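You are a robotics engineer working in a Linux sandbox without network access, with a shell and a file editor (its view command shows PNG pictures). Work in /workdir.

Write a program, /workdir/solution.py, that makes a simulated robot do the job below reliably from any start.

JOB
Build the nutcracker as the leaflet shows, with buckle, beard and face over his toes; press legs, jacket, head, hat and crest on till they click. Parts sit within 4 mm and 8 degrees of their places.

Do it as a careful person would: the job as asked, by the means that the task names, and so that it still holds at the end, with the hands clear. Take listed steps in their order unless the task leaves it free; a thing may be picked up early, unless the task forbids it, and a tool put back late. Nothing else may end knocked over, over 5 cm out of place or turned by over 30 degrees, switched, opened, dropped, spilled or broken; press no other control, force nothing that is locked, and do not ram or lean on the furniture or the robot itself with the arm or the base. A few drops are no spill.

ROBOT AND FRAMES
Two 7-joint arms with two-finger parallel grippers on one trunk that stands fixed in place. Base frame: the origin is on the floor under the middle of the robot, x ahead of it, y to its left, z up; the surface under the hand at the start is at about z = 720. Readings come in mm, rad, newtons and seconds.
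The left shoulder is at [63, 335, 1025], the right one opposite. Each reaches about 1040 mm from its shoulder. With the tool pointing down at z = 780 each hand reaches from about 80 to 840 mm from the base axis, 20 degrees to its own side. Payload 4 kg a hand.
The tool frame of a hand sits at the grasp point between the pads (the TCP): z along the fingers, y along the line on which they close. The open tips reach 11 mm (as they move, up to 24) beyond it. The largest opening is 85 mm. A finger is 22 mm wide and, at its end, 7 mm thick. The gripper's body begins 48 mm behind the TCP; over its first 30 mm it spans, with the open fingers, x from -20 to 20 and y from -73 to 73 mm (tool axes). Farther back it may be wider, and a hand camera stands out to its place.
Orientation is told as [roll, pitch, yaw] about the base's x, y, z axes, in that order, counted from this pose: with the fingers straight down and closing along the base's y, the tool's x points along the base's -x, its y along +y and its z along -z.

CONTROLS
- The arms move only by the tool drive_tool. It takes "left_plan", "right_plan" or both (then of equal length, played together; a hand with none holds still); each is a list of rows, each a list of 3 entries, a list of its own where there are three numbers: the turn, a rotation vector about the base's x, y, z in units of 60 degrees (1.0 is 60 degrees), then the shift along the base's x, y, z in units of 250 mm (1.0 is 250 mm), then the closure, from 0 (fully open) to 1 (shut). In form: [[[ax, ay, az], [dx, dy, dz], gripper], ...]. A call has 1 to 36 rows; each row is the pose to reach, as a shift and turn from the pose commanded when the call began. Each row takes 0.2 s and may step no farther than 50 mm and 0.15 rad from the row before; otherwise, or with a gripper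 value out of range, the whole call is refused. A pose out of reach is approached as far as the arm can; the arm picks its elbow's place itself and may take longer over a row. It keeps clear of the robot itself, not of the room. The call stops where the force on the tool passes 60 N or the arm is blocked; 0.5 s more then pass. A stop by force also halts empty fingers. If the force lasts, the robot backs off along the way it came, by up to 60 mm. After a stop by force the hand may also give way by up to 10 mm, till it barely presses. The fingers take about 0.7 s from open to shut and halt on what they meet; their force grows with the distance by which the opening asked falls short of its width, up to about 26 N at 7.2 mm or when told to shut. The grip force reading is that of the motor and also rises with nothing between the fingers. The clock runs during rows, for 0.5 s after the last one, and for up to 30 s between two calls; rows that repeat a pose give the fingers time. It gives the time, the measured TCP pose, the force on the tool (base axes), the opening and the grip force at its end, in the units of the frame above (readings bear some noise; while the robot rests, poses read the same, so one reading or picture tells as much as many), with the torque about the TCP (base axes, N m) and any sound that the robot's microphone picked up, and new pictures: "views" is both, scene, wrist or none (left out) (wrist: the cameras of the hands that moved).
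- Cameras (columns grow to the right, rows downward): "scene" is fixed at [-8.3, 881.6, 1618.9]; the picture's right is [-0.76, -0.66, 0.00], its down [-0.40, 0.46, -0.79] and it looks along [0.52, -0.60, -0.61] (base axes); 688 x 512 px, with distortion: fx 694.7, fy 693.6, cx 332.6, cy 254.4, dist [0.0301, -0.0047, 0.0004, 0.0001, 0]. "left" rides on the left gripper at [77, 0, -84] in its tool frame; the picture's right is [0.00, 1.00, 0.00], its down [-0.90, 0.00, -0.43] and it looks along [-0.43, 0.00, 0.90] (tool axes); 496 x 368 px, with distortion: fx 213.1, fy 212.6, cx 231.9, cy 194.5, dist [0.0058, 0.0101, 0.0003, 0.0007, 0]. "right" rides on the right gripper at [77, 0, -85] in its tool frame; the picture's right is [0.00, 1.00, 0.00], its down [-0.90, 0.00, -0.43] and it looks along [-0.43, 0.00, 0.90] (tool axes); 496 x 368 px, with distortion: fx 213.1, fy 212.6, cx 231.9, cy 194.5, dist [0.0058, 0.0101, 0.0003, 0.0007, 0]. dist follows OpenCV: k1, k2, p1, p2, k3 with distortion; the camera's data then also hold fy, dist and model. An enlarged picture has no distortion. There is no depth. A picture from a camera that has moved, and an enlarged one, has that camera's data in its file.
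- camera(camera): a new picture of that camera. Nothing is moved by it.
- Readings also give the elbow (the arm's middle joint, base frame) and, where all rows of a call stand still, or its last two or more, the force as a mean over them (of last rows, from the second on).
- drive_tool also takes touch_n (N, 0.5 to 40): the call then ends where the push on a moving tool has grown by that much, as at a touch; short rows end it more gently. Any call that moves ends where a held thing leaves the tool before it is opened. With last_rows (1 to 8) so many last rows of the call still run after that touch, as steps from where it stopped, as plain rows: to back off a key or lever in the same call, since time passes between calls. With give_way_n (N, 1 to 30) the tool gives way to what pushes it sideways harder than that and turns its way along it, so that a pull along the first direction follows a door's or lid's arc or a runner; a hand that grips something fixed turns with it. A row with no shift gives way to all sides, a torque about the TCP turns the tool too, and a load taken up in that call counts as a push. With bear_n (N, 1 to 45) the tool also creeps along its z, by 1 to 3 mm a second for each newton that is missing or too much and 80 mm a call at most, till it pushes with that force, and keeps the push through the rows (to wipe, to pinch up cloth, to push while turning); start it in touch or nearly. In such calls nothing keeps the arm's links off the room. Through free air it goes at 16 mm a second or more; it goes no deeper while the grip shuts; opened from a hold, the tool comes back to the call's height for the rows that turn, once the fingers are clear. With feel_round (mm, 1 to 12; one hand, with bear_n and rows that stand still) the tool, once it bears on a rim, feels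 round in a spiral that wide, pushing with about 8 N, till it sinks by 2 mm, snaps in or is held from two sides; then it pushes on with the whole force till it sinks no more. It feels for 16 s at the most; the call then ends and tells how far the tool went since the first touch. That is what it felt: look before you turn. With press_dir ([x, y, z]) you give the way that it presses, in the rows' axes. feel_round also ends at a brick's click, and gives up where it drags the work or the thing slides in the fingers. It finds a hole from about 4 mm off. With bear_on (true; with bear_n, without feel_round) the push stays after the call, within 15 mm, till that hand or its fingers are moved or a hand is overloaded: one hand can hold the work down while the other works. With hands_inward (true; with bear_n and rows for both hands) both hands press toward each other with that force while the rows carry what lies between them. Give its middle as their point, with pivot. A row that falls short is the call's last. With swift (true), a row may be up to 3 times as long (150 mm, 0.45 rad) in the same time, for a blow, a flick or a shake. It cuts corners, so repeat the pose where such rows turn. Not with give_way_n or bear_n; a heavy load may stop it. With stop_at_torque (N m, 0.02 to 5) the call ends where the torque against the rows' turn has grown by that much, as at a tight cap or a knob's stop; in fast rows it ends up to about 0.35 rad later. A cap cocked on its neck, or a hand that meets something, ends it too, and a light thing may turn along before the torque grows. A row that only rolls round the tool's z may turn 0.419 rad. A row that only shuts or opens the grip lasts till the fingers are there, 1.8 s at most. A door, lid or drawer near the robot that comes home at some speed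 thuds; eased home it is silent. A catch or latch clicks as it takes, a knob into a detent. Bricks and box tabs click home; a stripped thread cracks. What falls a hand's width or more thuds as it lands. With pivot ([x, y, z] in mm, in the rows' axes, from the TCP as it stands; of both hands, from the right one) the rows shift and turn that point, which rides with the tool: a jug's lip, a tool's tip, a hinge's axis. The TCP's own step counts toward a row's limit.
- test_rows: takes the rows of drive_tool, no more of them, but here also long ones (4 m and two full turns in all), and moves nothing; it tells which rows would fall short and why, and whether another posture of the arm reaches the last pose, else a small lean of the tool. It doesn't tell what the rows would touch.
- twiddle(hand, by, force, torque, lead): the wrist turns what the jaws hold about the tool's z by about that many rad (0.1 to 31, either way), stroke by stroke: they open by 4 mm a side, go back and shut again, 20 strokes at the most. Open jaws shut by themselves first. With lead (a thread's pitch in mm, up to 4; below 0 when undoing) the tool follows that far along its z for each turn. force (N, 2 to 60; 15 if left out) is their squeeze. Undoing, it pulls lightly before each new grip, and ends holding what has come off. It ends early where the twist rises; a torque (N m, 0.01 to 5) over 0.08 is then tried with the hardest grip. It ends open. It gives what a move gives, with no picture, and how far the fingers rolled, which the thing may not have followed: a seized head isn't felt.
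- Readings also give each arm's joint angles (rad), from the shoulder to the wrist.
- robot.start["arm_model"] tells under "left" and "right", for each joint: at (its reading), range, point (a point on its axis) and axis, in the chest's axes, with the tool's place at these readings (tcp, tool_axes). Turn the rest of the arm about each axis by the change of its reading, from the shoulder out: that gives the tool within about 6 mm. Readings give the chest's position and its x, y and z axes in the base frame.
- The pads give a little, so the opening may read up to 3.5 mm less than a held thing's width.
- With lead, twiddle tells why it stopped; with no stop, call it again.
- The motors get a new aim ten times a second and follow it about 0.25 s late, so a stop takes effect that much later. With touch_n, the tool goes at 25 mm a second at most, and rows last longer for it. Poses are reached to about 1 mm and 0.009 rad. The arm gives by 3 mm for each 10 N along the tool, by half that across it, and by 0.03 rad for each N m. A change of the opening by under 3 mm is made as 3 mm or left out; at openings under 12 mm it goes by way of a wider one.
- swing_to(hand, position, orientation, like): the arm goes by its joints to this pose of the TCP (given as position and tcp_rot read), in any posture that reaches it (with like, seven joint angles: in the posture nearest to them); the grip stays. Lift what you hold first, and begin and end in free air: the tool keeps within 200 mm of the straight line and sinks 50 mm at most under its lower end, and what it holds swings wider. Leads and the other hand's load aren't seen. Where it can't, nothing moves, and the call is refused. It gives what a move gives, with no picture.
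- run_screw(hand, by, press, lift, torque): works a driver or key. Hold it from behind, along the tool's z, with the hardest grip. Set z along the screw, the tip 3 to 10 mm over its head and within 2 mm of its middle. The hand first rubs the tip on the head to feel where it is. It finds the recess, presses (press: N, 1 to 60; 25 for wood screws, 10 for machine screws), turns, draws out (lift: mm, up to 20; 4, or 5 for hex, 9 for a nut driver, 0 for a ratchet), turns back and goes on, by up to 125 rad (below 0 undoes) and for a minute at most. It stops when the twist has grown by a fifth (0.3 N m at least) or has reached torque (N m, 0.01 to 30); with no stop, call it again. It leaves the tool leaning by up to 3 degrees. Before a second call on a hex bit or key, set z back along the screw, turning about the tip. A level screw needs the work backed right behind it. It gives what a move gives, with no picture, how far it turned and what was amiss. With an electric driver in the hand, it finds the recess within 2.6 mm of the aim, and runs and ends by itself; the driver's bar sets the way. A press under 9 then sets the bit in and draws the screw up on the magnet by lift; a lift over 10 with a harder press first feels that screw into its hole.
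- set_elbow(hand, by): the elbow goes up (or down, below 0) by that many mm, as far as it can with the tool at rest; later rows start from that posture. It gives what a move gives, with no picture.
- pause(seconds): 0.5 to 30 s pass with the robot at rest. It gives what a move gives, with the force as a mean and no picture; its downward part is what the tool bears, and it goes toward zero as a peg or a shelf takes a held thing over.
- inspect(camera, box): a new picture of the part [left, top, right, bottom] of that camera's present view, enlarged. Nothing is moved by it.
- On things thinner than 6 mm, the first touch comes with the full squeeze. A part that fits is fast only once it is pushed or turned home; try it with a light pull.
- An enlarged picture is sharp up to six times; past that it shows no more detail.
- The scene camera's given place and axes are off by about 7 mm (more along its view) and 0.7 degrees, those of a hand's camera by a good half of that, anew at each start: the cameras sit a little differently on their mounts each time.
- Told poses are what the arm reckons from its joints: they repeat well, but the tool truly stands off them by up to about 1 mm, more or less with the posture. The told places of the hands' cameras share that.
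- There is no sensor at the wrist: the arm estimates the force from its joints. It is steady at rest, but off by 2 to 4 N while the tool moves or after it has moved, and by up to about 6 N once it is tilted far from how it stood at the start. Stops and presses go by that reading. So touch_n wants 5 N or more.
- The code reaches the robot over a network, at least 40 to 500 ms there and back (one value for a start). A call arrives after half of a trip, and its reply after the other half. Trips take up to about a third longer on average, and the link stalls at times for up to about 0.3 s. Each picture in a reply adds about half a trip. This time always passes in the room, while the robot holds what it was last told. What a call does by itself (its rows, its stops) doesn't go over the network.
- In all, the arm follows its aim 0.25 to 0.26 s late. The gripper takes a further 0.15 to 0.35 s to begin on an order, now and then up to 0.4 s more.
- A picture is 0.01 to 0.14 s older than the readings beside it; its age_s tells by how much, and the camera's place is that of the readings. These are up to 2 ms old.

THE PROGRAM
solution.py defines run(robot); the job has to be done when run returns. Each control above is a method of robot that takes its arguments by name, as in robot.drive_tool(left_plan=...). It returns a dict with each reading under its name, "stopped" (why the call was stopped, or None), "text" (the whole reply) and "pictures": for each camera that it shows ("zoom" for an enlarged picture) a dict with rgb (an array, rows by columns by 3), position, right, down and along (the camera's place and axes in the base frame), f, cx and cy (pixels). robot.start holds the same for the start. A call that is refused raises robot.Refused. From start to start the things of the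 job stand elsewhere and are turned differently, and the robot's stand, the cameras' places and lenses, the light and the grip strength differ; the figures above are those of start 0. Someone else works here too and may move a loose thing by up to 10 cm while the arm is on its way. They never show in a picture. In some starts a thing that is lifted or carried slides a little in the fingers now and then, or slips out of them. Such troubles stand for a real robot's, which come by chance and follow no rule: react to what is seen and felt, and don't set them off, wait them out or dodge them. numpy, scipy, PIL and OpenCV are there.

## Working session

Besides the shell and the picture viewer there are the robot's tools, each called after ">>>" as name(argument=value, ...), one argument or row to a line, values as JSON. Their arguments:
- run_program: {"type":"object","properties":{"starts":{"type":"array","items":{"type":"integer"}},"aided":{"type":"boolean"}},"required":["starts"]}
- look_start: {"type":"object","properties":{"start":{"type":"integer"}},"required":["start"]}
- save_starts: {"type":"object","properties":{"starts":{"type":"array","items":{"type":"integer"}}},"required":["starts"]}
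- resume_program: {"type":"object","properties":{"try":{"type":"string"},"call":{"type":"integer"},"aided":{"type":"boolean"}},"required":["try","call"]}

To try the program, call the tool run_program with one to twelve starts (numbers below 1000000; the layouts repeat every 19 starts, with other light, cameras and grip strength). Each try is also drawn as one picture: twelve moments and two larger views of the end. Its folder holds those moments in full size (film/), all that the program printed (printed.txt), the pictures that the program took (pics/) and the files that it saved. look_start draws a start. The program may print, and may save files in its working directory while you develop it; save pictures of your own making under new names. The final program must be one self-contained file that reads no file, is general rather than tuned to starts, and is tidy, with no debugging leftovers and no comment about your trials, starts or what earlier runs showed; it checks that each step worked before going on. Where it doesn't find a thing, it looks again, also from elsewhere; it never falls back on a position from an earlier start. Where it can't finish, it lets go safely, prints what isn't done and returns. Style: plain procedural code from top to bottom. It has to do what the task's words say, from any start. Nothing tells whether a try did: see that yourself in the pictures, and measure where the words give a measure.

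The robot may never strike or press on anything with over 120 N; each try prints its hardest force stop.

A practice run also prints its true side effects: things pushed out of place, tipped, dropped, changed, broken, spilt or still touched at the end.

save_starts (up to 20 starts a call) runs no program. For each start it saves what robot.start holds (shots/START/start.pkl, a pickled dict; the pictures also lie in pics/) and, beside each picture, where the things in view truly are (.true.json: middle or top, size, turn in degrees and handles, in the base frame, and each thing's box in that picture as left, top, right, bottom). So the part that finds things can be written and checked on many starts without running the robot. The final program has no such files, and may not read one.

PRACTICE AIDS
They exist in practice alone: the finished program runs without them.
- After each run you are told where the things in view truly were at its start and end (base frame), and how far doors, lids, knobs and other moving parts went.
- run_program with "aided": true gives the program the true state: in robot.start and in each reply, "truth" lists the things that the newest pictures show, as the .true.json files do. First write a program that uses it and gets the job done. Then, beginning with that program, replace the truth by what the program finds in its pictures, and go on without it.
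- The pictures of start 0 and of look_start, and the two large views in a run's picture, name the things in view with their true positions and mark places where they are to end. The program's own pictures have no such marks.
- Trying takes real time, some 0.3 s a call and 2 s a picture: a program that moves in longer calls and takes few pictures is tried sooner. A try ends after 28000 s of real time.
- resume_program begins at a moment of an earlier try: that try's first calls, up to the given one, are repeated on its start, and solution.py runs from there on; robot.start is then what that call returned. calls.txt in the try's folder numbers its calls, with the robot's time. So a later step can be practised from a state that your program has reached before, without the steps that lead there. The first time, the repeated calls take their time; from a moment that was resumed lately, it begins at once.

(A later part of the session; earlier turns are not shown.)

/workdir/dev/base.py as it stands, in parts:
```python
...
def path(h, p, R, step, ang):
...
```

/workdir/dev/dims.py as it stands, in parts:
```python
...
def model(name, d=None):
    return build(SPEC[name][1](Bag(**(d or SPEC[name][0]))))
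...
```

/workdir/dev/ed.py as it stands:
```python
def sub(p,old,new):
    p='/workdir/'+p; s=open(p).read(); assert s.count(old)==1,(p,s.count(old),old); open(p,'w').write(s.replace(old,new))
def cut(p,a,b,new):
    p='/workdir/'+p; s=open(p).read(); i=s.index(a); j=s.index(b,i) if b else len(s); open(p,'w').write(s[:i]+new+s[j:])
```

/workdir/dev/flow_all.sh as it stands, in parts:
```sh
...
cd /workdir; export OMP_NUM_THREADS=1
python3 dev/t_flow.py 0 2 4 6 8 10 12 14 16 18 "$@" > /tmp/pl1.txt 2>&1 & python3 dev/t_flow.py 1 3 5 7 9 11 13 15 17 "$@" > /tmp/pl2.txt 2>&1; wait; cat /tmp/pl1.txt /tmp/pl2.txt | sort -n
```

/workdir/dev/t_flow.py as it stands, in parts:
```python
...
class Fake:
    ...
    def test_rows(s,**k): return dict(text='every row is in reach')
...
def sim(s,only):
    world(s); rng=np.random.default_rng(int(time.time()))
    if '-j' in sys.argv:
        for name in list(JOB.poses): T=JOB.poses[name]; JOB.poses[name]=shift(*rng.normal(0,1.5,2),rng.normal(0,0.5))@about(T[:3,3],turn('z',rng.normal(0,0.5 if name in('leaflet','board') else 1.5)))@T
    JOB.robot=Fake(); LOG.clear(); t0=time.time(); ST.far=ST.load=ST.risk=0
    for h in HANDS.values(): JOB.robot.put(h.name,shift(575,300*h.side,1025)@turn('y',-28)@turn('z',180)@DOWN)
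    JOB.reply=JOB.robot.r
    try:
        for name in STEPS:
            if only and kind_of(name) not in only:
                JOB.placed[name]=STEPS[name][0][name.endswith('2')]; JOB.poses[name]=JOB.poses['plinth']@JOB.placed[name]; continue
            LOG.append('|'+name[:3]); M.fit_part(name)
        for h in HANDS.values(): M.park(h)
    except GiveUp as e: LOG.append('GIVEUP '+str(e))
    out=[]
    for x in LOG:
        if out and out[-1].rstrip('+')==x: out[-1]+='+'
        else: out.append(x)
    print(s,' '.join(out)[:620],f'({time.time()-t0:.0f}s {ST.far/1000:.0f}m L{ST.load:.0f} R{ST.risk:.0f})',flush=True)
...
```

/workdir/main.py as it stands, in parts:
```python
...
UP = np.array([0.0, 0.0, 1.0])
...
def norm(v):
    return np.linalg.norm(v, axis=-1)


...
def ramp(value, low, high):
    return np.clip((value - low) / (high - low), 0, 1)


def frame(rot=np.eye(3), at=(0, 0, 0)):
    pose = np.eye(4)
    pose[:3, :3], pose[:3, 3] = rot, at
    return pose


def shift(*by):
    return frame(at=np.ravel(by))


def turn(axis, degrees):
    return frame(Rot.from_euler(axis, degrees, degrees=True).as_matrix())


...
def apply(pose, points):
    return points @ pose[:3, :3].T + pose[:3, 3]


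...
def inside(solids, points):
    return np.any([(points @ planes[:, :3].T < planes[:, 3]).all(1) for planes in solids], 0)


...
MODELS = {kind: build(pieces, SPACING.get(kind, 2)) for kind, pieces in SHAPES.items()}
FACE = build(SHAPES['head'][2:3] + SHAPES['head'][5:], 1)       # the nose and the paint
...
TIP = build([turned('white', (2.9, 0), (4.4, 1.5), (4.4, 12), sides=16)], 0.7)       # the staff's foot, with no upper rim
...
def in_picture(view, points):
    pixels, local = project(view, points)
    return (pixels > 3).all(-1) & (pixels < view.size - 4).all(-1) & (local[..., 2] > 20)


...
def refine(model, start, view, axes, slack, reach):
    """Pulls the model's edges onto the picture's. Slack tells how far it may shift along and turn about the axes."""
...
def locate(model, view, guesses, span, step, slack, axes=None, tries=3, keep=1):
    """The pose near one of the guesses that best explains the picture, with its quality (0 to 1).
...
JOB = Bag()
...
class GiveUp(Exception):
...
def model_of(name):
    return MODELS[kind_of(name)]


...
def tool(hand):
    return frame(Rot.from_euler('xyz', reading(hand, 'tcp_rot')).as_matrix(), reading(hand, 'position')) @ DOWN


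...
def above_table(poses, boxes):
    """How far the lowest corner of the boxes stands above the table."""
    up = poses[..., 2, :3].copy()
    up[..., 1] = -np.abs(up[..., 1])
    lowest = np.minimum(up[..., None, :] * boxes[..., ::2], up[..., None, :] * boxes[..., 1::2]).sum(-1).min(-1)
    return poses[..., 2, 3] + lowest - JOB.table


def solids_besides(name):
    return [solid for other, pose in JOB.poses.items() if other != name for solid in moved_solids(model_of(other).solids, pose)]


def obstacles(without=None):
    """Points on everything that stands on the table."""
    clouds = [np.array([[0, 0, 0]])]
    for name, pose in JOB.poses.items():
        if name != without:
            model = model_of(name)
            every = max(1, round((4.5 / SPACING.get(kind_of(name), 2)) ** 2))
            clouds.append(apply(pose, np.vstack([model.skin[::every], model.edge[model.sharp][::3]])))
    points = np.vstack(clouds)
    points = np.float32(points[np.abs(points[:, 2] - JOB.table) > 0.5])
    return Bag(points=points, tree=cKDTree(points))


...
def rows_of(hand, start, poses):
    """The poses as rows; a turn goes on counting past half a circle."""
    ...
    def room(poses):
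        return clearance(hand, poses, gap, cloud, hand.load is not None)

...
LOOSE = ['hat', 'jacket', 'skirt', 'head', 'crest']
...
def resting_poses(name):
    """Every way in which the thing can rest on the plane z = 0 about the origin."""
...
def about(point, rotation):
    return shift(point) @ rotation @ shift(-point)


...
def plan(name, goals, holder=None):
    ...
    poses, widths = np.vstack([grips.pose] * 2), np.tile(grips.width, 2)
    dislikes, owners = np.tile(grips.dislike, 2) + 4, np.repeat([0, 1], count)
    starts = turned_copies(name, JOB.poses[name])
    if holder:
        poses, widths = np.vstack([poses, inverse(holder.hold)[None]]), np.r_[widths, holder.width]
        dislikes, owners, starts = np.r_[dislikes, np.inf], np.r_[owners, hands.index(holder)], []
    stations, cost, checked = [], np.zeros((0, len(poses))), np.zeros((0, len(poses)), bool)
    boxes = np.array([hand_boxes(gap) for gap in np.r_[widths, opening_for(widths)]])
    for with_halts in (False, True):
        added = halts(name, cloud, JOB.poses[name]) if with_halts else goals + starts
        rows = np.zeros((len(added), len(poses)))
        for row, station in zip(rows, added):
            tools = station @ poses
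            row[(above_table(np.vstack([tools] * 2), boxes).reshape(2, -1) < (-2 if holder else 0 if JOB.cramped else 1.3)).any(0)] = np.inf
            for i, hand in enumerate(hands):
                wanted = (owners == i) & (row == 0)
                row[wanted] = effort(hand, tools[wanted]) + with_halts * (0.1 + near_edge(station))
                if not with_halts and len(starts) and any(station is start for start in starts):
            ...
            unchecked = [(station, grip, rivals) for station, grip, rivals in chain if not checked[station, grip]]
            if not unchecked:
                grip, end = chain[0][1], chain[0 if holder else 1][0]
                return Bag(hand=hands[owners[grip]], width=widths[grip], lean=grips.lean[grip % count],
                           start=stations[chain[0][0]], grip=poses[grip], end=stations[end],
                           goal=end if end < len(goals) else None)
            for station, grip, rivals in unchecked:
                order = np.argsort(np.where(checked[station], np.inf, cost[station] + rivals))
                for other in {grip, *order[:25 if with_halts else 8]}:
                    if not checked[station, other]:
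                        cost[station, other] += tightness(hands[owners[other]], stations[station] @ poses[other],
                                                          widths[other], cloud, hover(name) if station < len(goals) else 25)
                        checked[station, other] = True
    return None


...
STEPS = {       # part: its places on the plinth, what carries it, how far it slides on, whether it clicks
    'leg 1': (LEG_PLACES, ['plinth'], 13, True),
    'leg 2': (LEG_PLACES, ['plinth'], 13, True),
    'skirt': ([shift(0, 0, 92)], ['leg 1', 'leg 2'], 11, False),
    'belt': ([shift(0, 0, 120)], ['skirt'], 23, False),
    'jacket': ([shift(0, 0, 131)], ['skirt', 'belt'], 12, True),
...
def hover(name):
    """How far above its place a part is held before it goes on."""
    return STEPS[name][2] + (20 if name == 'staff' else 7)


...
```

```bash
cd /workdir; cat src/b_vision.py; awk 'length>125{print FILENAME":"FNR": "length}' src/*.py
```

```text
def merged(members):
    """One model from several, given as (model, pose) pairs."""
    whole = Bag(solids=[solid for model, pose in members for solid in moved_solids(model.solids, pose)])
    for key in ('edge', 'skin', 'corners'):
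        setattr(whole, key, np.vstack([apply(pose, getattr(model, key)) for model, pose in members]))
    for key in ('along', 'left', 'right', 'normal'):
        setattr(whole, key, np.vstack([getattr(model, key) @ pose[:3, :3].T for model, pose in members]))
    for key in ('sharp', 'colour'):
        setattr(whole, key, np.concatenate([getattr(model, key) for model, _ in members]))
    whole.middle = (whole.corners.min(0) + whole.corners.max(0)) / 2
    return whole


def moved_solids(solids, pose):
    turned_normals = [planes[:, :3] @ pose[:3, :3].T for planes in solids]
    return [np.c_[normals, planes[:, 3] + normals @ pose[:3, 3]] for normals, planes in zip(turned_normals, solids)]


def firm_pieces(kind):
    """The pieces that bear on things; the head's hair gives."""
    return SHAPES[kind][kind == 'head':]


def lying(kind, roll):
    """The poses in which a part can lie along x on the plane z = 0, rolled by so many degrees; the most level first."""
    model, corners = MODELS[kind], np.vstack([rings.reshape(-1, 3) for _, rings in firm_pieces(kind)])
    pitches = np.arange(-20, 80, 0.5)
    poses = [turn('y', 90 + pitch) @ turn('z', roll) for pitch in pitches]
    heights = np.array([-apply(pose, corners - model.skin.mean(0))[:, 2].min() for pose in poses])
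    steady = [i for i in np.flatnonzero(heights == minimum_filter(heights, 25)) if 0 < i < len(poses) - 1]
    return [shift(*-apply(poses[i], model.middle * UP)[:2], -apply(poses[i], corners)[:, 2].min()) @ poses[i]
            for i in sorted(steady, key=lambda i: abs(pitches[i]))]


# ---------------------------------------------------------------- fitting shapes to pictures

def likeness(rgb):
    """How well each pixel agrees with each of the COLOURS, from 0 to 1."""
    hue, sat, val = cv2.split(cv2.cvtColor(np.float32(rgb / 255), cv2.COLOR_RGB2HSV))
    hue = (hue + 60) % 360 - 60

    def band(a, b, c, d):
        return ramp(hue, a, b) * ramp(hue, d, c)

    return np.float32(np.dstack([
        band(-35, -15, 10, 20) * ramp(sat, 0.15, 0.35),
        band(22, 32, 56, 72) * ramp(sat, 0.15, 0.42) * ramp(val, 0.08, 0.2),
        band(12, 25, 55, 80) * ramp(sat, 0.06, 0.16) * ramp(val, 0.15, 0.35),
        band(2, 12, 40, 60) * ramp(sat + 0.1 * ramp(val, 0.7, 0.95), 0.12, 0.22) * ramp(sat, 0.72, 0.55) * ramp(val, 0.1, 0.35),
        band(190, 210, 240, 265) * ramp(sat, 0.13, 0.3),
        band(75, 115, 175, 200) * ramp(sat, 0.04, 0.12),
        ramp(sat, 0.4, 0.2) * ramp(val, 0.1, 0.42),
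        ramp(sat * val, 0.17, 0.07) * (1 - 0.5 * ramp(val, 0.35, 0.7))]))


def view_of(picture, eye_error, gain):
    axes = Rot.from_matrix(np.c_[picture['right'], picture['down'], picture['along']]).as_matrix()
    told = frame(axes, picture['position'])
    rgb = cv2.GaussianBlur(np.float32(picture['rgb']), (0, 0), 0.8)
    return Bag(told=told, pose=told @ eye_error, f=picture['f'], centre=np.array([picture['cx'], picture['cy']]),
               size=np.array(rgb.shape[1::-1]), rgb=rgb, tone=12 * np.sqrt(rgb + 6), like=likeness(rgb / gain), blockers=[])


def project(view, points):
    """Pixels of the points, and the points in the camera's frame."""
    local = (points - view.pose[:3, 3]) @ view.pose[:3, :3]
    return view.centre + view.f * local[..., :2] / np.maximum(local[..., 2:], 1), local


def in_picture(view, points):
    pixels, local = project(view, points)
    return (pixels > 3).all(-1) & (pixels < view.size - 4).all(-1) & (local[..., 2] > 20)


def sample(image, pixels):
    where = np.float32(pixels).reshape(len(pixels), -1, 2)
    values = cv2.remap(image, where, None, cv2.INTER_LINEAR, borderMode=cv2.BORDER_REPLICATE)
    return values.reshape(pixels.shape[:-1] + image.shape[2:])


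def visible(model, pose, view, most, whole=False):
    """The edge points and skin points that the camera sees; with whole, also those outside its picture or covered."""
    eye = apply(inverse(pose), view.pose[:3, 3])
    rays = unit(eye - model.edge)
    left, right = np.sum(rays * model.left, 1), np.sum(rays * model.right, 1)
    edges = np.flatnonzero((left * right < 0) | (model.sharp & (left > 0) & (right > 0)))
    edges = edges[::1 + len(model.edge) // (4 * most)]
    skin = np.arange(0, len(model.skin), 1 + len(model.skin) // (2 * most))
    facing = np.sum(unit(eye - model.skin[skin]) * model.normal[skin], 1)
    skin, facing = skin[facing > 0.2], facing[facing > 0.2]
    points = np.vstack([model.edge[edges], model.skin[skin]])
    world = apply(pose, points)
    seen = np.ones(len(points), bool) if whole else in_picture(view, world)
    seen[seen] = ~hidden(model.solids, points[seen], eye)
    if not whole:
        seen[seen] = ~hidden(view.blockers, world[seen], view.pose[:3, 3])
    on_edge, on_skin = seen[:len(edges)], seen[len(edges):]
    edges, skin = edges[on_edge], skin[on_skin]
    share = np.bincount(model.colour, minlength=len(COLOURS))[model.colour[skin]] / len(model.colour)
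    return Bag(edge=model.edge[edges], along=model.along[edges], length=norm(np.cross(rays[edges], model.along[edges])),
               skin=model.skin[skin], colour=model.colour[skin], area=facing[on_skin] * np.minimum(share ** -0.5, 4))


def edge_normals(view, seen, pose):
    pixels, local = project(view, apply(pose, seen.edge))
    tangent = unit(project(view, apply(pose, seen.edge + 0.1 * seen.along))[0] - pixels)
    return pixels, local, tangent, np.c_[-tangent[:, 1], tangent[:, 0]]


def match_edges(view, seen, pose, reach):
    """For each edge point: how many pixels off the nearest clear edge lies, how clear it is, and how the point
    moves across it per mm along the base's axes."""
    pixels, local, tangent, normal = edge_normals(view, seen, pose)
    steps = np.arange(-np.ceil(reach) - 2, np.ceil(reach) + 2.1)
    strips = (pixels[:, None, None] + normal[:, None, None] * steps[:, None, None]
              + tangent[:, None, None] * np.array([[-2], [0], [2]]))
    profile = sample(view.tone, strips).mean(2)
    slope = norm(profile[:, 2:] - profile[:, :-2]) / 2
    before, peak, after = slope[:, :-2], slope[:, 1:-1], slope[:, 2:]
    worth = ((peak >= before) & (peak > after)) * peak / (peak + 4) * np.exp(-(steps[2:-2] / reach) ** 2)
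    best = np.arange(len(worth)), worth.argmax(1)
    before, peak, after = before[best], peak[best], after[best]
    offset = steps[2:-2][best[1]] + np.clip(0.5 * (after - before) / np.maximum(2 * peak - before - after, 1e-6), -1, 1)
    rate = view.f / local[:, 2:] * np.c_[normal, -np.sum(normal * local[:, :2], 1) / local[:, 2]]
    return offset, ramp(peak, 1, 4.5) * (worth[best] > 0), rate @ view.pose[:3, :3].T


def pixel_size(view, point):
    return project(view, point)[1][2] / view.f


def refine(model, start, view, axes, slack, reach):
    """Pulls the model's edges onto the picture's. Slack tells how far it may shift along and turn about the axes."""
    pose, hub = start, model.middle * UP
    mm = pixel_size(view, apply(pose, hub))
    to_axes = np.kron(np.eye(2), axes.T)
    stiffness = to_axes.T @ np.diag(1 / np.r_[slack[:3], np.radians(slack[3:])] ** 2) @ to_axes
    for count, span in enumerate(np.geomspace(max(reach / mm, 2), max(0.7 / mm, 1.8), 8)):
        if count % 3 == 0:
            seen = visible(model, pose, view, 700)
        if len(seen.edge) < 12:
            break
        offset, clear, rate = match_edges(view, seen, pose, span)
        centre = apply(pose, hub)
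        jacobian = np.c_[rate, np.cross(apply(pose, seen.edge) - centre, rate)]
        weight = clear * seen.length / (1 + (offset / (0.4 * span)) ** 2)
        weight *= 60 / len(weight) / max(0.25 / mm, 0.4) ** 2
        drift = np.r_[apply(start, hub) - centre, rotvec(start[:3, :3] @ pose[:3, :3].T)]
        step = np.linalg.solve(jacobian.T @ (jacobian * weight[:, None]) + stiffness,
                               jacobian.T @ (weight * offset) + stiffness @ drift)
        pose = frame(spin(step[3:]), centre + step[:3]) @ shift(-centre) @ pose
    return pose


def evidence(model, pose, view):
    """Sums of (edges met, edges in sight, colours met, colours in sight)."""
    seen, sums = visible(model, pose, view, 1500), np.array([0, 1, 0, 1.0])
    if len(seen.edge) >= 12:
        near = max(0.6 / pixel_size(view, apply(pose, model.middle)), 1.2)
        offset, clear, _ = match_edges(view, seen, pose, near)
        sums[:2] = seen.length @ (clear * ramp(np.abs(offset), 1.6 * near, 0.6 * near)), seen.length.sum()
    if len(seen.skin) >= 12:
        pixels = project(view, apply(pose, seen.skin))[0]
        like = np.c_[sample(view.like[..., :4], pixels), sample(view.like[..., 4:], pixels)]
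        sums[2:] = seen.area @ like[np.arange(len(like)), seen.colour], seen.area.sum()
    return sums


def ranking(sums, chance=0.3, colours=1):
    """Scores rows of evidence against each other, so that explaining more of the picture than by chance counts."""
    return ((sums[:, 0] - chance * sums[:, 1]) / sums[:, 1].max()
            + colours * (sums[:, 2] - 0.35 * sums[:, 3]) / sums[:, 3].max())


def coarse_maps(view, shrink):
    """Small pictures: edge strength in 8 directions, then likeness to each colour, inside a neutral border."""
    size = tuple(np.maximum(view.size * shrink, 8).astype(int).tolist())
    small = cv2.resize(view.tone, size, interpolation=cv2.INTER_AREA)
    gx, gy = cv2.Sobel(small, -1, 1, 0) / 8, cv2.Sobel(small, -1, 0, 1) / 8
    xx, xy, yy = (gx * gx).sum(2), (gx * gy).sum(2), (gy * gy).sum(2)
    strength, angle = ramp(np.sqrt(xx + yy), 1.5, 12) ** 0.7, np.arctan2(2 * xy, xx - yy)
    maps = [cv2.dilate(np.float32(strength * np.cos(angle - k * np.pi / 4).clip(0) ** 2), np.ones((2, 2))) for k in range(8)]
    maps = [cv2.GaussianBlur(m, (0, 0), 0.7) for m in maps]
    maps += [cv2.resize(like, size, interpolation=cv2.INTER_AREA) for like in cv2.split(view.like)]
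    return np.pad(np.array(maps), ((0, 0), (1, 1), (1, 1)), constant_values=0.3), np.array(size)


def best_shifts(model, view, guesses, span, step, axes=None):
    """Slides each guess along the axes; gives its best pose and a rough score for each, the most promising first."""
    counts = [np.arange(-(reach // step), reach // step + 1) * step for reach in span]
    offsets = np.stack(np.meshgrid(*counts), -1).reshape(-1, 3) @ (np.eye(3) if axes is None else axes).T
    maps, size = coarse_maps(view, min(1, pixel_size(view, apply(guesses[0], model.middle)) / (0.6 * step)))
    slides = np.float32(offsets @ view.pose[:3, :3])
    poses, sums = [], []
    for guess in guesses:
        seen = visible(model, guess, view, 220, whole=True)
        normal = edge_normals(view, seen, guess)[3]
        layer = np.r_[np.round(np.arctan2(normal[:, 1], normal[:, 0]) * 8 / np.pi).astype(int) % 8, 8 + seen.colour]
        local = np.float32(project(view, apply(guess, np.vstack([seen.edge, seen.skin])))[1])
        scale = np.float32(view.f) / np.maximum(local[:, 2, None] + slides[:, 2], 1)
        u, v = [np.clip(((local[:, k, None] + slides[:, k]) * scale + np.float32(view.centre[k] + 0.5))
                        * np.float32(size[k] / view.size[k]) + 1, 0, size[k] + 1).astype(int) for k in (0, 1)]
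        values = maps[layer[:, None], v, u]
        edges, colours = seen.length @ values[:len(normal)], seen.area @ values[len(normal):]
        best = np.argmax(edges / (seen.length.sum() + 1) + colours / (seen.area.sum() + 1))
        poses.append(shift(offsets[best]) @ guess)
        sums.append([edges[best], seen.length.sum(), colours[best], seen.area.sum()])
    sums = np.array(sums) + 1e-6
    return [(poses[i], sums[i, 0] / sums[i, 1] + sums[i, 2] / sums[i, 3]) for i in np.argsort(-ranking(sums))]


def locate(model, view, guesses, span, step, slack, axes=None, tries=3, keep=1):
    """The pose near one of the guesses that best explains the picture, with its quality (0 to 1).

    Span tells how far to search along each of the axes. With no axes the thing rests on a level top: then x runs
    along a lying thing, which is free to roll about it. So many first guesses as keep tells are also tried in place.
    """
    starts = []
    for pose, _ in best_shifts(model, view, guesses, span, step, axes):
        if len(starts) < tries and all(apart(pose, other)[1] > 3 * tries for other in starts):
            starts.append(pose)
    fits = []
    for pose in guesses[:keep] + starts:
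        own_axes, own_slack = axes, np.array(slack, float)
        if axes is None:
            own_axes = turn('z', np.degrees(np.arctan2(pose[1, 2], pose[0, 2])))[:3, :3]
            own_slack[3] = 20 if abs(pose[2, 2]) < 0.7 else slack[3]
        fits.append(refine(model, pose, view, own_axes, own_slack, 1.5 * step))
    sums = np.array([evidence(model, pose, view) for pose in fits])
    best = (ranking(sums) + 0.02 * (np.arange(len(fits)) == 0)).argmax()
    edges, colours = sums[best, 0] / sums[best, 1], sums[best, 2] / sums[best, 3]
    return Bag(pose=fits[best], quality=edges ** 0.6 * max(colours, ramp(edges, 0.7, 1)) ** 0.4)
src/a_shapes.py:133: 131
src/a_shapes.py:134: 128
src/b_vision.py:51: 128
src/c_arm.py:105: 128
src/c_arm.py:340: 126
src/d_look.py:111: 129
src/d_look.py:130: 134
src/d_look.py:245: 126
src/d_look.py:284: 126
src/d_look.py:397: 126
src/d_look.py:431: 128
src/d_look.py:478: 127
src/d_look.py:491: 133
src/e_plan.py:27: 137
src/e_plan.py:37: 132
src/e_plan.py:130: 126
src/e_plan.py:160: 140
src/f_steps.py:482: 128
```

```bash
cd /workdir; awk 'length>122{print FILENAME":"FNR": "$0}' src/*.py
```

```text
src/a_shapes.py:90:     a, z = np.hstack(np.linspace(corners, np.roll(corners, -1, 0), 1 + 16 // len(corners), endpoint=False)).reshape(-1, 2).T
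src/a_shapes.py:133:              *pair(lambda x: painted(23.8, [(42.5 * x, 19.4), (20 * x, 17.4), (9 * x, 17.3), (9 * x, 13.2), (27.5 * x, 12.8)]), 1),
src/a_shapes.py:134:              *pair(lambda x: painted(23.9, [(x + 5.8 * np.cos(a), 27.6 + 2.9 * np.sin(a)) for a in np.arange(17) * 0.37]), 23)],
src/a_shapes.py:158:             edges.append((rings[i, j], after[i, j], around[i, j], around[i + 1, j], around[i, j] @ around[i + 1, j] < 0.85))
src/b_vision.py:51:         band(2, 12, 40, 60) * ramp(sat + 0.1 * ramp(val, 0.7, 0.95), 0.12, 0.22) * ramp(sat, 0.72, 0.55) * ramp(val, 0.1, 0.35),
src/b_vision.py:63:                size=np.array(rgb.shape[1::-1]), rgb=rgb, tone=12 * np.sqrt(rgb + 6), like=likeness(rgb / gain), blockers=[])
src/b_vision.py:184:     maps = [cv2.dilate(np.float32(strength * np.cos(angle - k * np.pi / 4).clip(0) ** 2), np.ones((2, 2))) for k in range(8)]
src/c_arm.py:105:     return [solid for other, pose in JOB.poses.items() if other != name for solid in moved_solids(model_of(other).solids, pose)]
src/c_arm.py:160:     failures = sum((np.sum(poses[..., :3, :3] * pose[:3, :3], (-1, -2)) > 2.8) & (norm(poses[..., :3, 3] - pose[:3, 3]) < 45)
src/c_arm.py:275:         return 'every row is in reach' in JOB.robot.test_rows(**rows_of(hand, tool(hand), np.array(poses)[picked]))['text']
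src/c_arm.py:340:         pairs = sorted(product(outs[::1 + len(outs) // 80], [chain[::-1] for chain in ins[::1 + len(ins) // 80]]), key=length)
src/d_look.py:111:     return name in JOB.fallen and inside(solids_besides(name), apply(pose, model.skin[::5] - 2 * model.normal[::5])).mean() > 0.4
src/d_look.py:130:     face, whole = [np.array([evidence(model, pose @ turn('z', angle), view) for angle in angles]) for model in (FACE, MODELS['head'])]
src/d_look.py:136:         pose = refine(MODELS['head'], pose @ turn('z', angles[best]), view, np.eye(3), np.array([1.5, 1.5, 0.5, 1, 1, 1]), 2)
src/d_look.py:245:         ranked = [(2, JOB.poses[name], hand) for hand, view in overviews if in_picture(view, JOB.poses[name][:3, 3])] + ranked
src/d_look.py:284:     for hand, y, x, tilt in sorted(stands, key=lambda stand: abs(stand[1] - last) + 2 * stand[2] + 300 * bool(stand[0].load)):
src/d_look.py:397:     """Of several searches, each given as (guesses, span, slack), the first that explains the picture about as well as any."""
src/d_look.py:431:         others = [under @ pose for pose in resting_poses(name) if (pose[2, 2] > 0.7) == (old[2, 2] > 0.7) or fit.quality < SURE]
src/d_look.py:478:                         (slid, (0, 0, 0), (1, 0.7, 1.2, 2 if lean else 1, 2.5, 1)), (shifted, (12, 3, 12), (4, 2, 4, 5, 6, 5)))
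src/d_look.py:491:     fit = max((locate(TIP, view, [frame(axes, foot)], (4, 1.5, 0), 0.5, (2, 1, 0.01, 0.1, 0.1, 0.1), axes, keep=0) for foot in feet),
src/e_plan.py:11:                 @ DOWN, widest=widest, dislike=dislike, lean=lean, skew=11 if slant % 90 else 3.5) for heading in headings]
src/e_plan.py:27:     'arm': (sum((grip_lines((9.5, 0, -1), 23, (0, 180), abs(lean) / 5, lean=lean) for lean in (0, -8, 8, -12, 12, -16, 16, -20, 20)), [])
src/e_plan.py:37: PAD_SPOTS = [(0, 16, 0), (0, 10, 0.25), (0, 7, 0.5), (0, 5, 0.8), (6, 5, 1.1), (-6, 5, 1.1), (0, 3, 1.8)]     # aside, deep, dislike
src/e_plan.py:130:     """How cramped it is to take or leave a part at this tool pose and to rise from it; endless where the hand doesn't fit."""
src/e_plan.py:160:             row[(above_table(np.vstack([tools] * 2), boxes).reshape(2, -1) < (-2 if holder else 0 if JOB.cramped else 1.3)).any(0)] = np.inf
src/e_plan.py:180:                                                           widths[other], cloud, hover(name) if station < len(goals) else 25)
src/f_steps.py:163:     rests = [shift(-np.r_[apply(held, model.middle)[:2], apply(held, model.corners)[:, 2].min()]) @ held][name == 'staff':]
src/f_steps.py:319:                       for heading, tilt in [(0, 0), *product((-90, -45, 0, 45, 90), tilts)] for roll in range(0, 360, 15)])
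src/f_steps.py:349:                          - 2 * max(0, 610 - spot[0]) - 0.7 * max(0, spot[0] - 750) for spot in (centre, centre + 45 * way)]
src/f_steps.py:480:         print(f'All parts are on, but these seem out of place: {", ".join(amiss)}.' if amiss else 'The nutcracker is built.')
src/f_steps.py:482:         print(f'Stopped: {reason}. Not done: {", ".join(name for name in STEPS if name not in JOB.placed) or "the last look"}.')
```

```bash
cd /workdir; cp main.py /tmp/main_before.py; cat > /tmp/e1.py <<'EOF'
import sys; sys.path.insert(0,'dev')
from ed import *
A,B,C,D,E,F=['src/'+n+'.py' for n in 'a_shapes b_vision c_arm d_look e_plan f_steps'.split()]
sub(A,"""    a, z = np.hstack(np.linspace(corners, np.roll(corners, -1, 0), 1 + 16 // len(corners), endpoint=False)).reshape(-1, 2).T
""","""    sides = np.linspace(corners, np.roll(corners, -1, 0), 1 + 16 // len(corners), endpoint=False)
    a, z = np.hstack(sides).reshape(-1, 2).T
""")
sub(A,"(9 * x, 17.3), (9 * x, 13.2), (27.5","(9 * x, 17.3), (9 * x, 13.2),\n                                            (27.5")
sub(A,"27.6 + 2.9 * np.sin(a)) for a in","27.6 + 2.9 * np.sin(a))\n                                            for a in")
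sub(A,"""            edges.append((rings[i, j], after[i, j], around[i, j], around[i + 1, j], around[i, j] @ around[i + 1, j] < 0.85))
""","""            below, above = around[i:i + 2, j]
            edges.append((rings[i, j], after[i, j], below, above, below @ above < 0.85))
""")
sub(B,"0.12, 0.22) * ramp(sat, 0.72","0.12, 0.22)\n        * ramp(sat, 0.72")
sub(B,"tone=12 * np.sqrt(rgb + 6), like=","tone=12 * np.sqrt(rgb + 6),\n               like=")
sub(B,"""    maps = [cv2.dilate(np.float32(strength * np.cos(angle - k * np.pi / 4).clip(0) ** 2), np.ones((2, 2))) for k in range(8)]
    maps = [cv2.GaussianBlur(m, (0, 0), 0.7) for m in maps]
""","""    maps = [np.float32(strength * np.cos(angle - k * np.pi / 4).clip(0) ** 2) for k in range(8)]
    maps = [cv2.GaussianBlur(cv2.dilate(layer, np.ones((2, 2))), (0, 0), 0.7) for layer in maps]
""")
sub(C,"if other != name for solid in moved_solids","if other != name\n            for solid in moved_solids")
sub(C,"(-1, -2)) > 2.8) & (norm(poses[..., :3, 3] - pose[:3, 3]) < 45)","(-1, -2)) > 2.8)\n                   & (norm(poses[..., :3, 3] - pose[:3, 3]) < 45)")
sub(C,"""    try:
        return 'every row is in reach' in JOB.robot.test_rows(**rows_of(hand, tool(hand), np.array(poses)[picked]))['text']
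""","""    rows = rows_of(hand, tool(hand), np.array(poses)[picked])
    try:
        return 'every row is in reach' in JOB.robot.test_rows(**rows)['text']
""")
sub(C,"""        pairs = sorted(product(outs[::1 + len(outs) // 80], [chain[::-1] for chain in ins[::1 + len(ins) // 80]]), key=length)
""","""        outs, ins = outs[::1 + len(outs) // 80], [chain[::-1] for chain in ins[::1 + len(ins) // 80]]
        pairs = sorted(product(outs, ins), key=length)
""")
sub(D,"""    model = model_of(name)
    return name in JOB.fallen and inside(solids_besides(name), apply(pose, model.skin[::5] - 2 * model.normal[::5])).mean() > 0.4
""","""    core = model_of(name).skin[::5] - 2 * model_of(name).normal[::5]
    return name in JOB.fallen and inside(solids_besides(name), apply(pose, core)).mean() > 0.4
""")
sub(D,"for angle in angles]) for model in (FACE","for angle in angles])\n                   for model in (FACE")
sub(D,"""        pose = refine(MODELS['head'], pose @ turn('z', angles[best]), view, np.eye(3), np.array([1.5, 1.5, 0.5, 1, 1, 1]), 2)
""","""        slack = np.array([1.5, 1.5, 0.5, 1, 1, 1])
        pose = refine(MODELS['head'], pose @ turn('z', angles[best]), view, np.eye(3), slack, 2)
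""")
sub(D,"""        ranked = [(2, JOB.poses[name], hand) for hand, view in overviews if in_picture(view, JOB.poses[name][:3, 3])] + ranked
""","""        seat = JOB.poses[name]
        ranked = [(2, seat, hand) for hand, view in overviews if in_picture(view, seat[:3, 3])] + ranked
""")
sub(D,"""    for hand, y, x, tilt in sorted(stands, key=lambda stand: abs(stand[1] - last) + 2 * stand[2] + 300 * bool(stand[0].load)):
""","""    stands.sort(key=lambda stand: abs(stand[1] - last) + 2 * stand[2] + 300 * bool(stand[0].load))
    for hand, y, x, tilt in stands:
""")
sub(D,"the first that explains the picture about as well as any.","the first that fits about as well as any.")
sub(D,"for pose in resting_poses(name) if (pose[2, 2] > 0.7) == (old","for pose in resting_poses(name)\n                  if (pose[2, 2] > 0.7) == (old")
sub(D,"2.5, 1)), (shifted,","2.5, 1)),\n                        (shifted,")
sub(D,"""    fit = max((locate(TIP, view, [frame(axes, foot)], (4, 1.5, 0), 0.5, (2, 1, 0.01, 0.1, 0.1, 0.1), axes, keep=0) for foot in feet),
              key=lambda option: option.quality)
""","""    fit = max((locate(TIP, view, [frame(axes, foot)], (4, 1.5, 0), 0.5, (2, 1, 0.01, 0.1, 0.1, 0.1), axes, keep=0)
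               for foot in feet), key=lambda option: option.quality)
""")
sub(E,"skew=11 if slant % 90 else 3.5) for heading","skew=11 if slant % 90 else 3.5)\n            for heading")
sub(E,"lean=lean) for lean in (0, -8","lean=lean)\n                 for lean in (0, -8")
sub(E,"(6, 5, 1.1), (-6, 5, 1.1), (0, 3, 1.8)]     # aside, deep, dislike","(6, 5, 1.1), (-6, 5, 1.1),\n             (0, 3, 1.8)]       # aside, deep, dislike")
sub(E,"How cramped it is to take or leave a part at this tool pose and to rise from it; endless where the hand doesn't fit.","How cramped it is to take or leave a part at this tool pose and to rise from it; endless with no room.")
sub(E,"""            row[(above_table(np.vstack([tools] * 2), boxes).reshape(2, -1) < (-2 if holder else 0 if JOB.cramped else 1.3)).any(0)] = np.inf
""","""            row[(above_table(np.vstack([tools] * 2), boxes).reshape(2, -1) < lowest).any(0)] = np.inf
""")
sub(E,"""    for with_halts in (False, True):
""","""    lowest = -2 if holder else 0 if JOB.cramped else 1.3
    for with_halts in (False, True):
""")
sub(E,"""                for other in {grip, *order[:25 if with_halts else 8]}:
""","""                rise = hover(name) if station < len(goals) else 25
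                for other in {grip, *order[:25 if with_halts else 8]}:
""")
sub(E,"widths[other], cloud, hover(name) if station < len(goals) else 25)","widths[other], cloud, rise)")
sub(F,"""    rests = [shift(-np.r_[apply(held, model.middle)[:2], apply(held, model.corners)[:, 2].min()]) @ held][name == 'staff':]
""","""    foot = np.r_[apply(held, model.middle)[:2], apply(held, model.corners)[:, 2].min()]
    rests = [] if name == 'staff' else [shift(-foot) @ held]
""")
sub(F,"tilts)] for roll in range(0, 360, 15)])","tilts)]\n                      for roll in range(0, 360, 15)])")
sub(F,"spot[0] - 750) for spot in (centre","spot[0] - 750)\n                         for spot in (centre")
sub(F,"""        print(f'All parts are on, but these seem out of place: {", ".join(amiss)}.' if amiss else 'The nutcracker is built.')
""","""        print(f'All parts are on, but out of place: {", ".join(amiss)}.' if amiss else 'The nutcracker is built.')
""")
sub(F,"""        print(f'Stopped: {reason}. Not done: {", ".join(name for name in STEPS if name not in JOB.placed) or "the last look"}.')
""","""        missing = [name for name in STEPS if name not in JOB.placed]
        print(f'Stopped: {reason}. Not done: {", ".join(missing) or "the last look"}.')
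""")
sub('dev/t_flow.py',"    JOB.robot=Fake();","""    if '-r' in sys.argv:
        seed=int(rng.integers(1e6)) if not [a for a in sys.argv if a.startswith('seed=')] else int([a for a in sys.argv if a.startswith('seed=')][0][5:]); rng=np.random.default_rng(seed); print('seed',seed,end=' ')
        for name in ['plinth']+LOOSE:
            T=JOB.poses[name]; hub=apply(T,model_of(name).middle*UP); T=about(hub,turn('z',rng.uniform(0,360)))@T
            JOB.poses[name]=T
    JOB.robot=Fake();""")
EOF
python3 /tmp/e1.py; ./mk.sh; awk 'length>122{print FILENAME":"FNR": "$0}' src/*.py; python3 - <<'EOF'
import importlib.util,numpy as np
def L(p):
    s=importlib.util.spec_from_file_location('m',p); m=importlib.util.module_from_spec(s); s.loader.exec_module(m); return m
a,b=L('/tmp/main_before.py'),L('main.py')
print(all(np.array_equal(getattr(a.MODELS[k],f),getattr(b.MODELS[k],f)) for k in a.MODELS for f in ('edge','skin','sharp','left','right')), np.array_equal(a.FACE.edge,b.FACE.edge))
EOF
timeout 500 python3 dev/t_flow.py 15 3 2>&1 | cut -c1-400; cat mk.sh
```

```text
True True
15 |leg l25/12 |leg l25/5 |ski r18/12 |bel l52/0 |jac r67/24 |arm l22/12L-12 l22/15L-12 l22/17L-8 l22/12L-12 see26 |arm l22/15L-12 see27 |hea r48/12 |hat l56/12 |cre r19/1 |sta l9/38 (49s 19m L6202 R527)
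3 |leg l25/12 |leg l25/0 |ski r18/12 |bel l52/0 |jac r56/12 |arm l22/12L8 l22/12L-8 l22/8L-8++ see27 |arm l22/8L-8 see27 |hea r48/25 |hat r56/25 |cre r19/1 |sta r9/50 (48s 17m L6502 R181)
#!/bin/bash
cd /workdir
cat src/[a-f]_*.py > main.py
if [ "$1" = final ]; then cp main.py solution.py; else cat main.py dev/wrap.py > solution.py; fi
```

```bash
cd /workdir; rm -f dev/hook.py; ./mk.sh final; cp solution.py /workdir/dev/final_v1.py; (OMP_NUM_THREADS=1 nohup nice -n 15 python3 dev/t_flow.py -r > /tmp/rand1.txt 2>&1 &)
```

```text
(no output)
```

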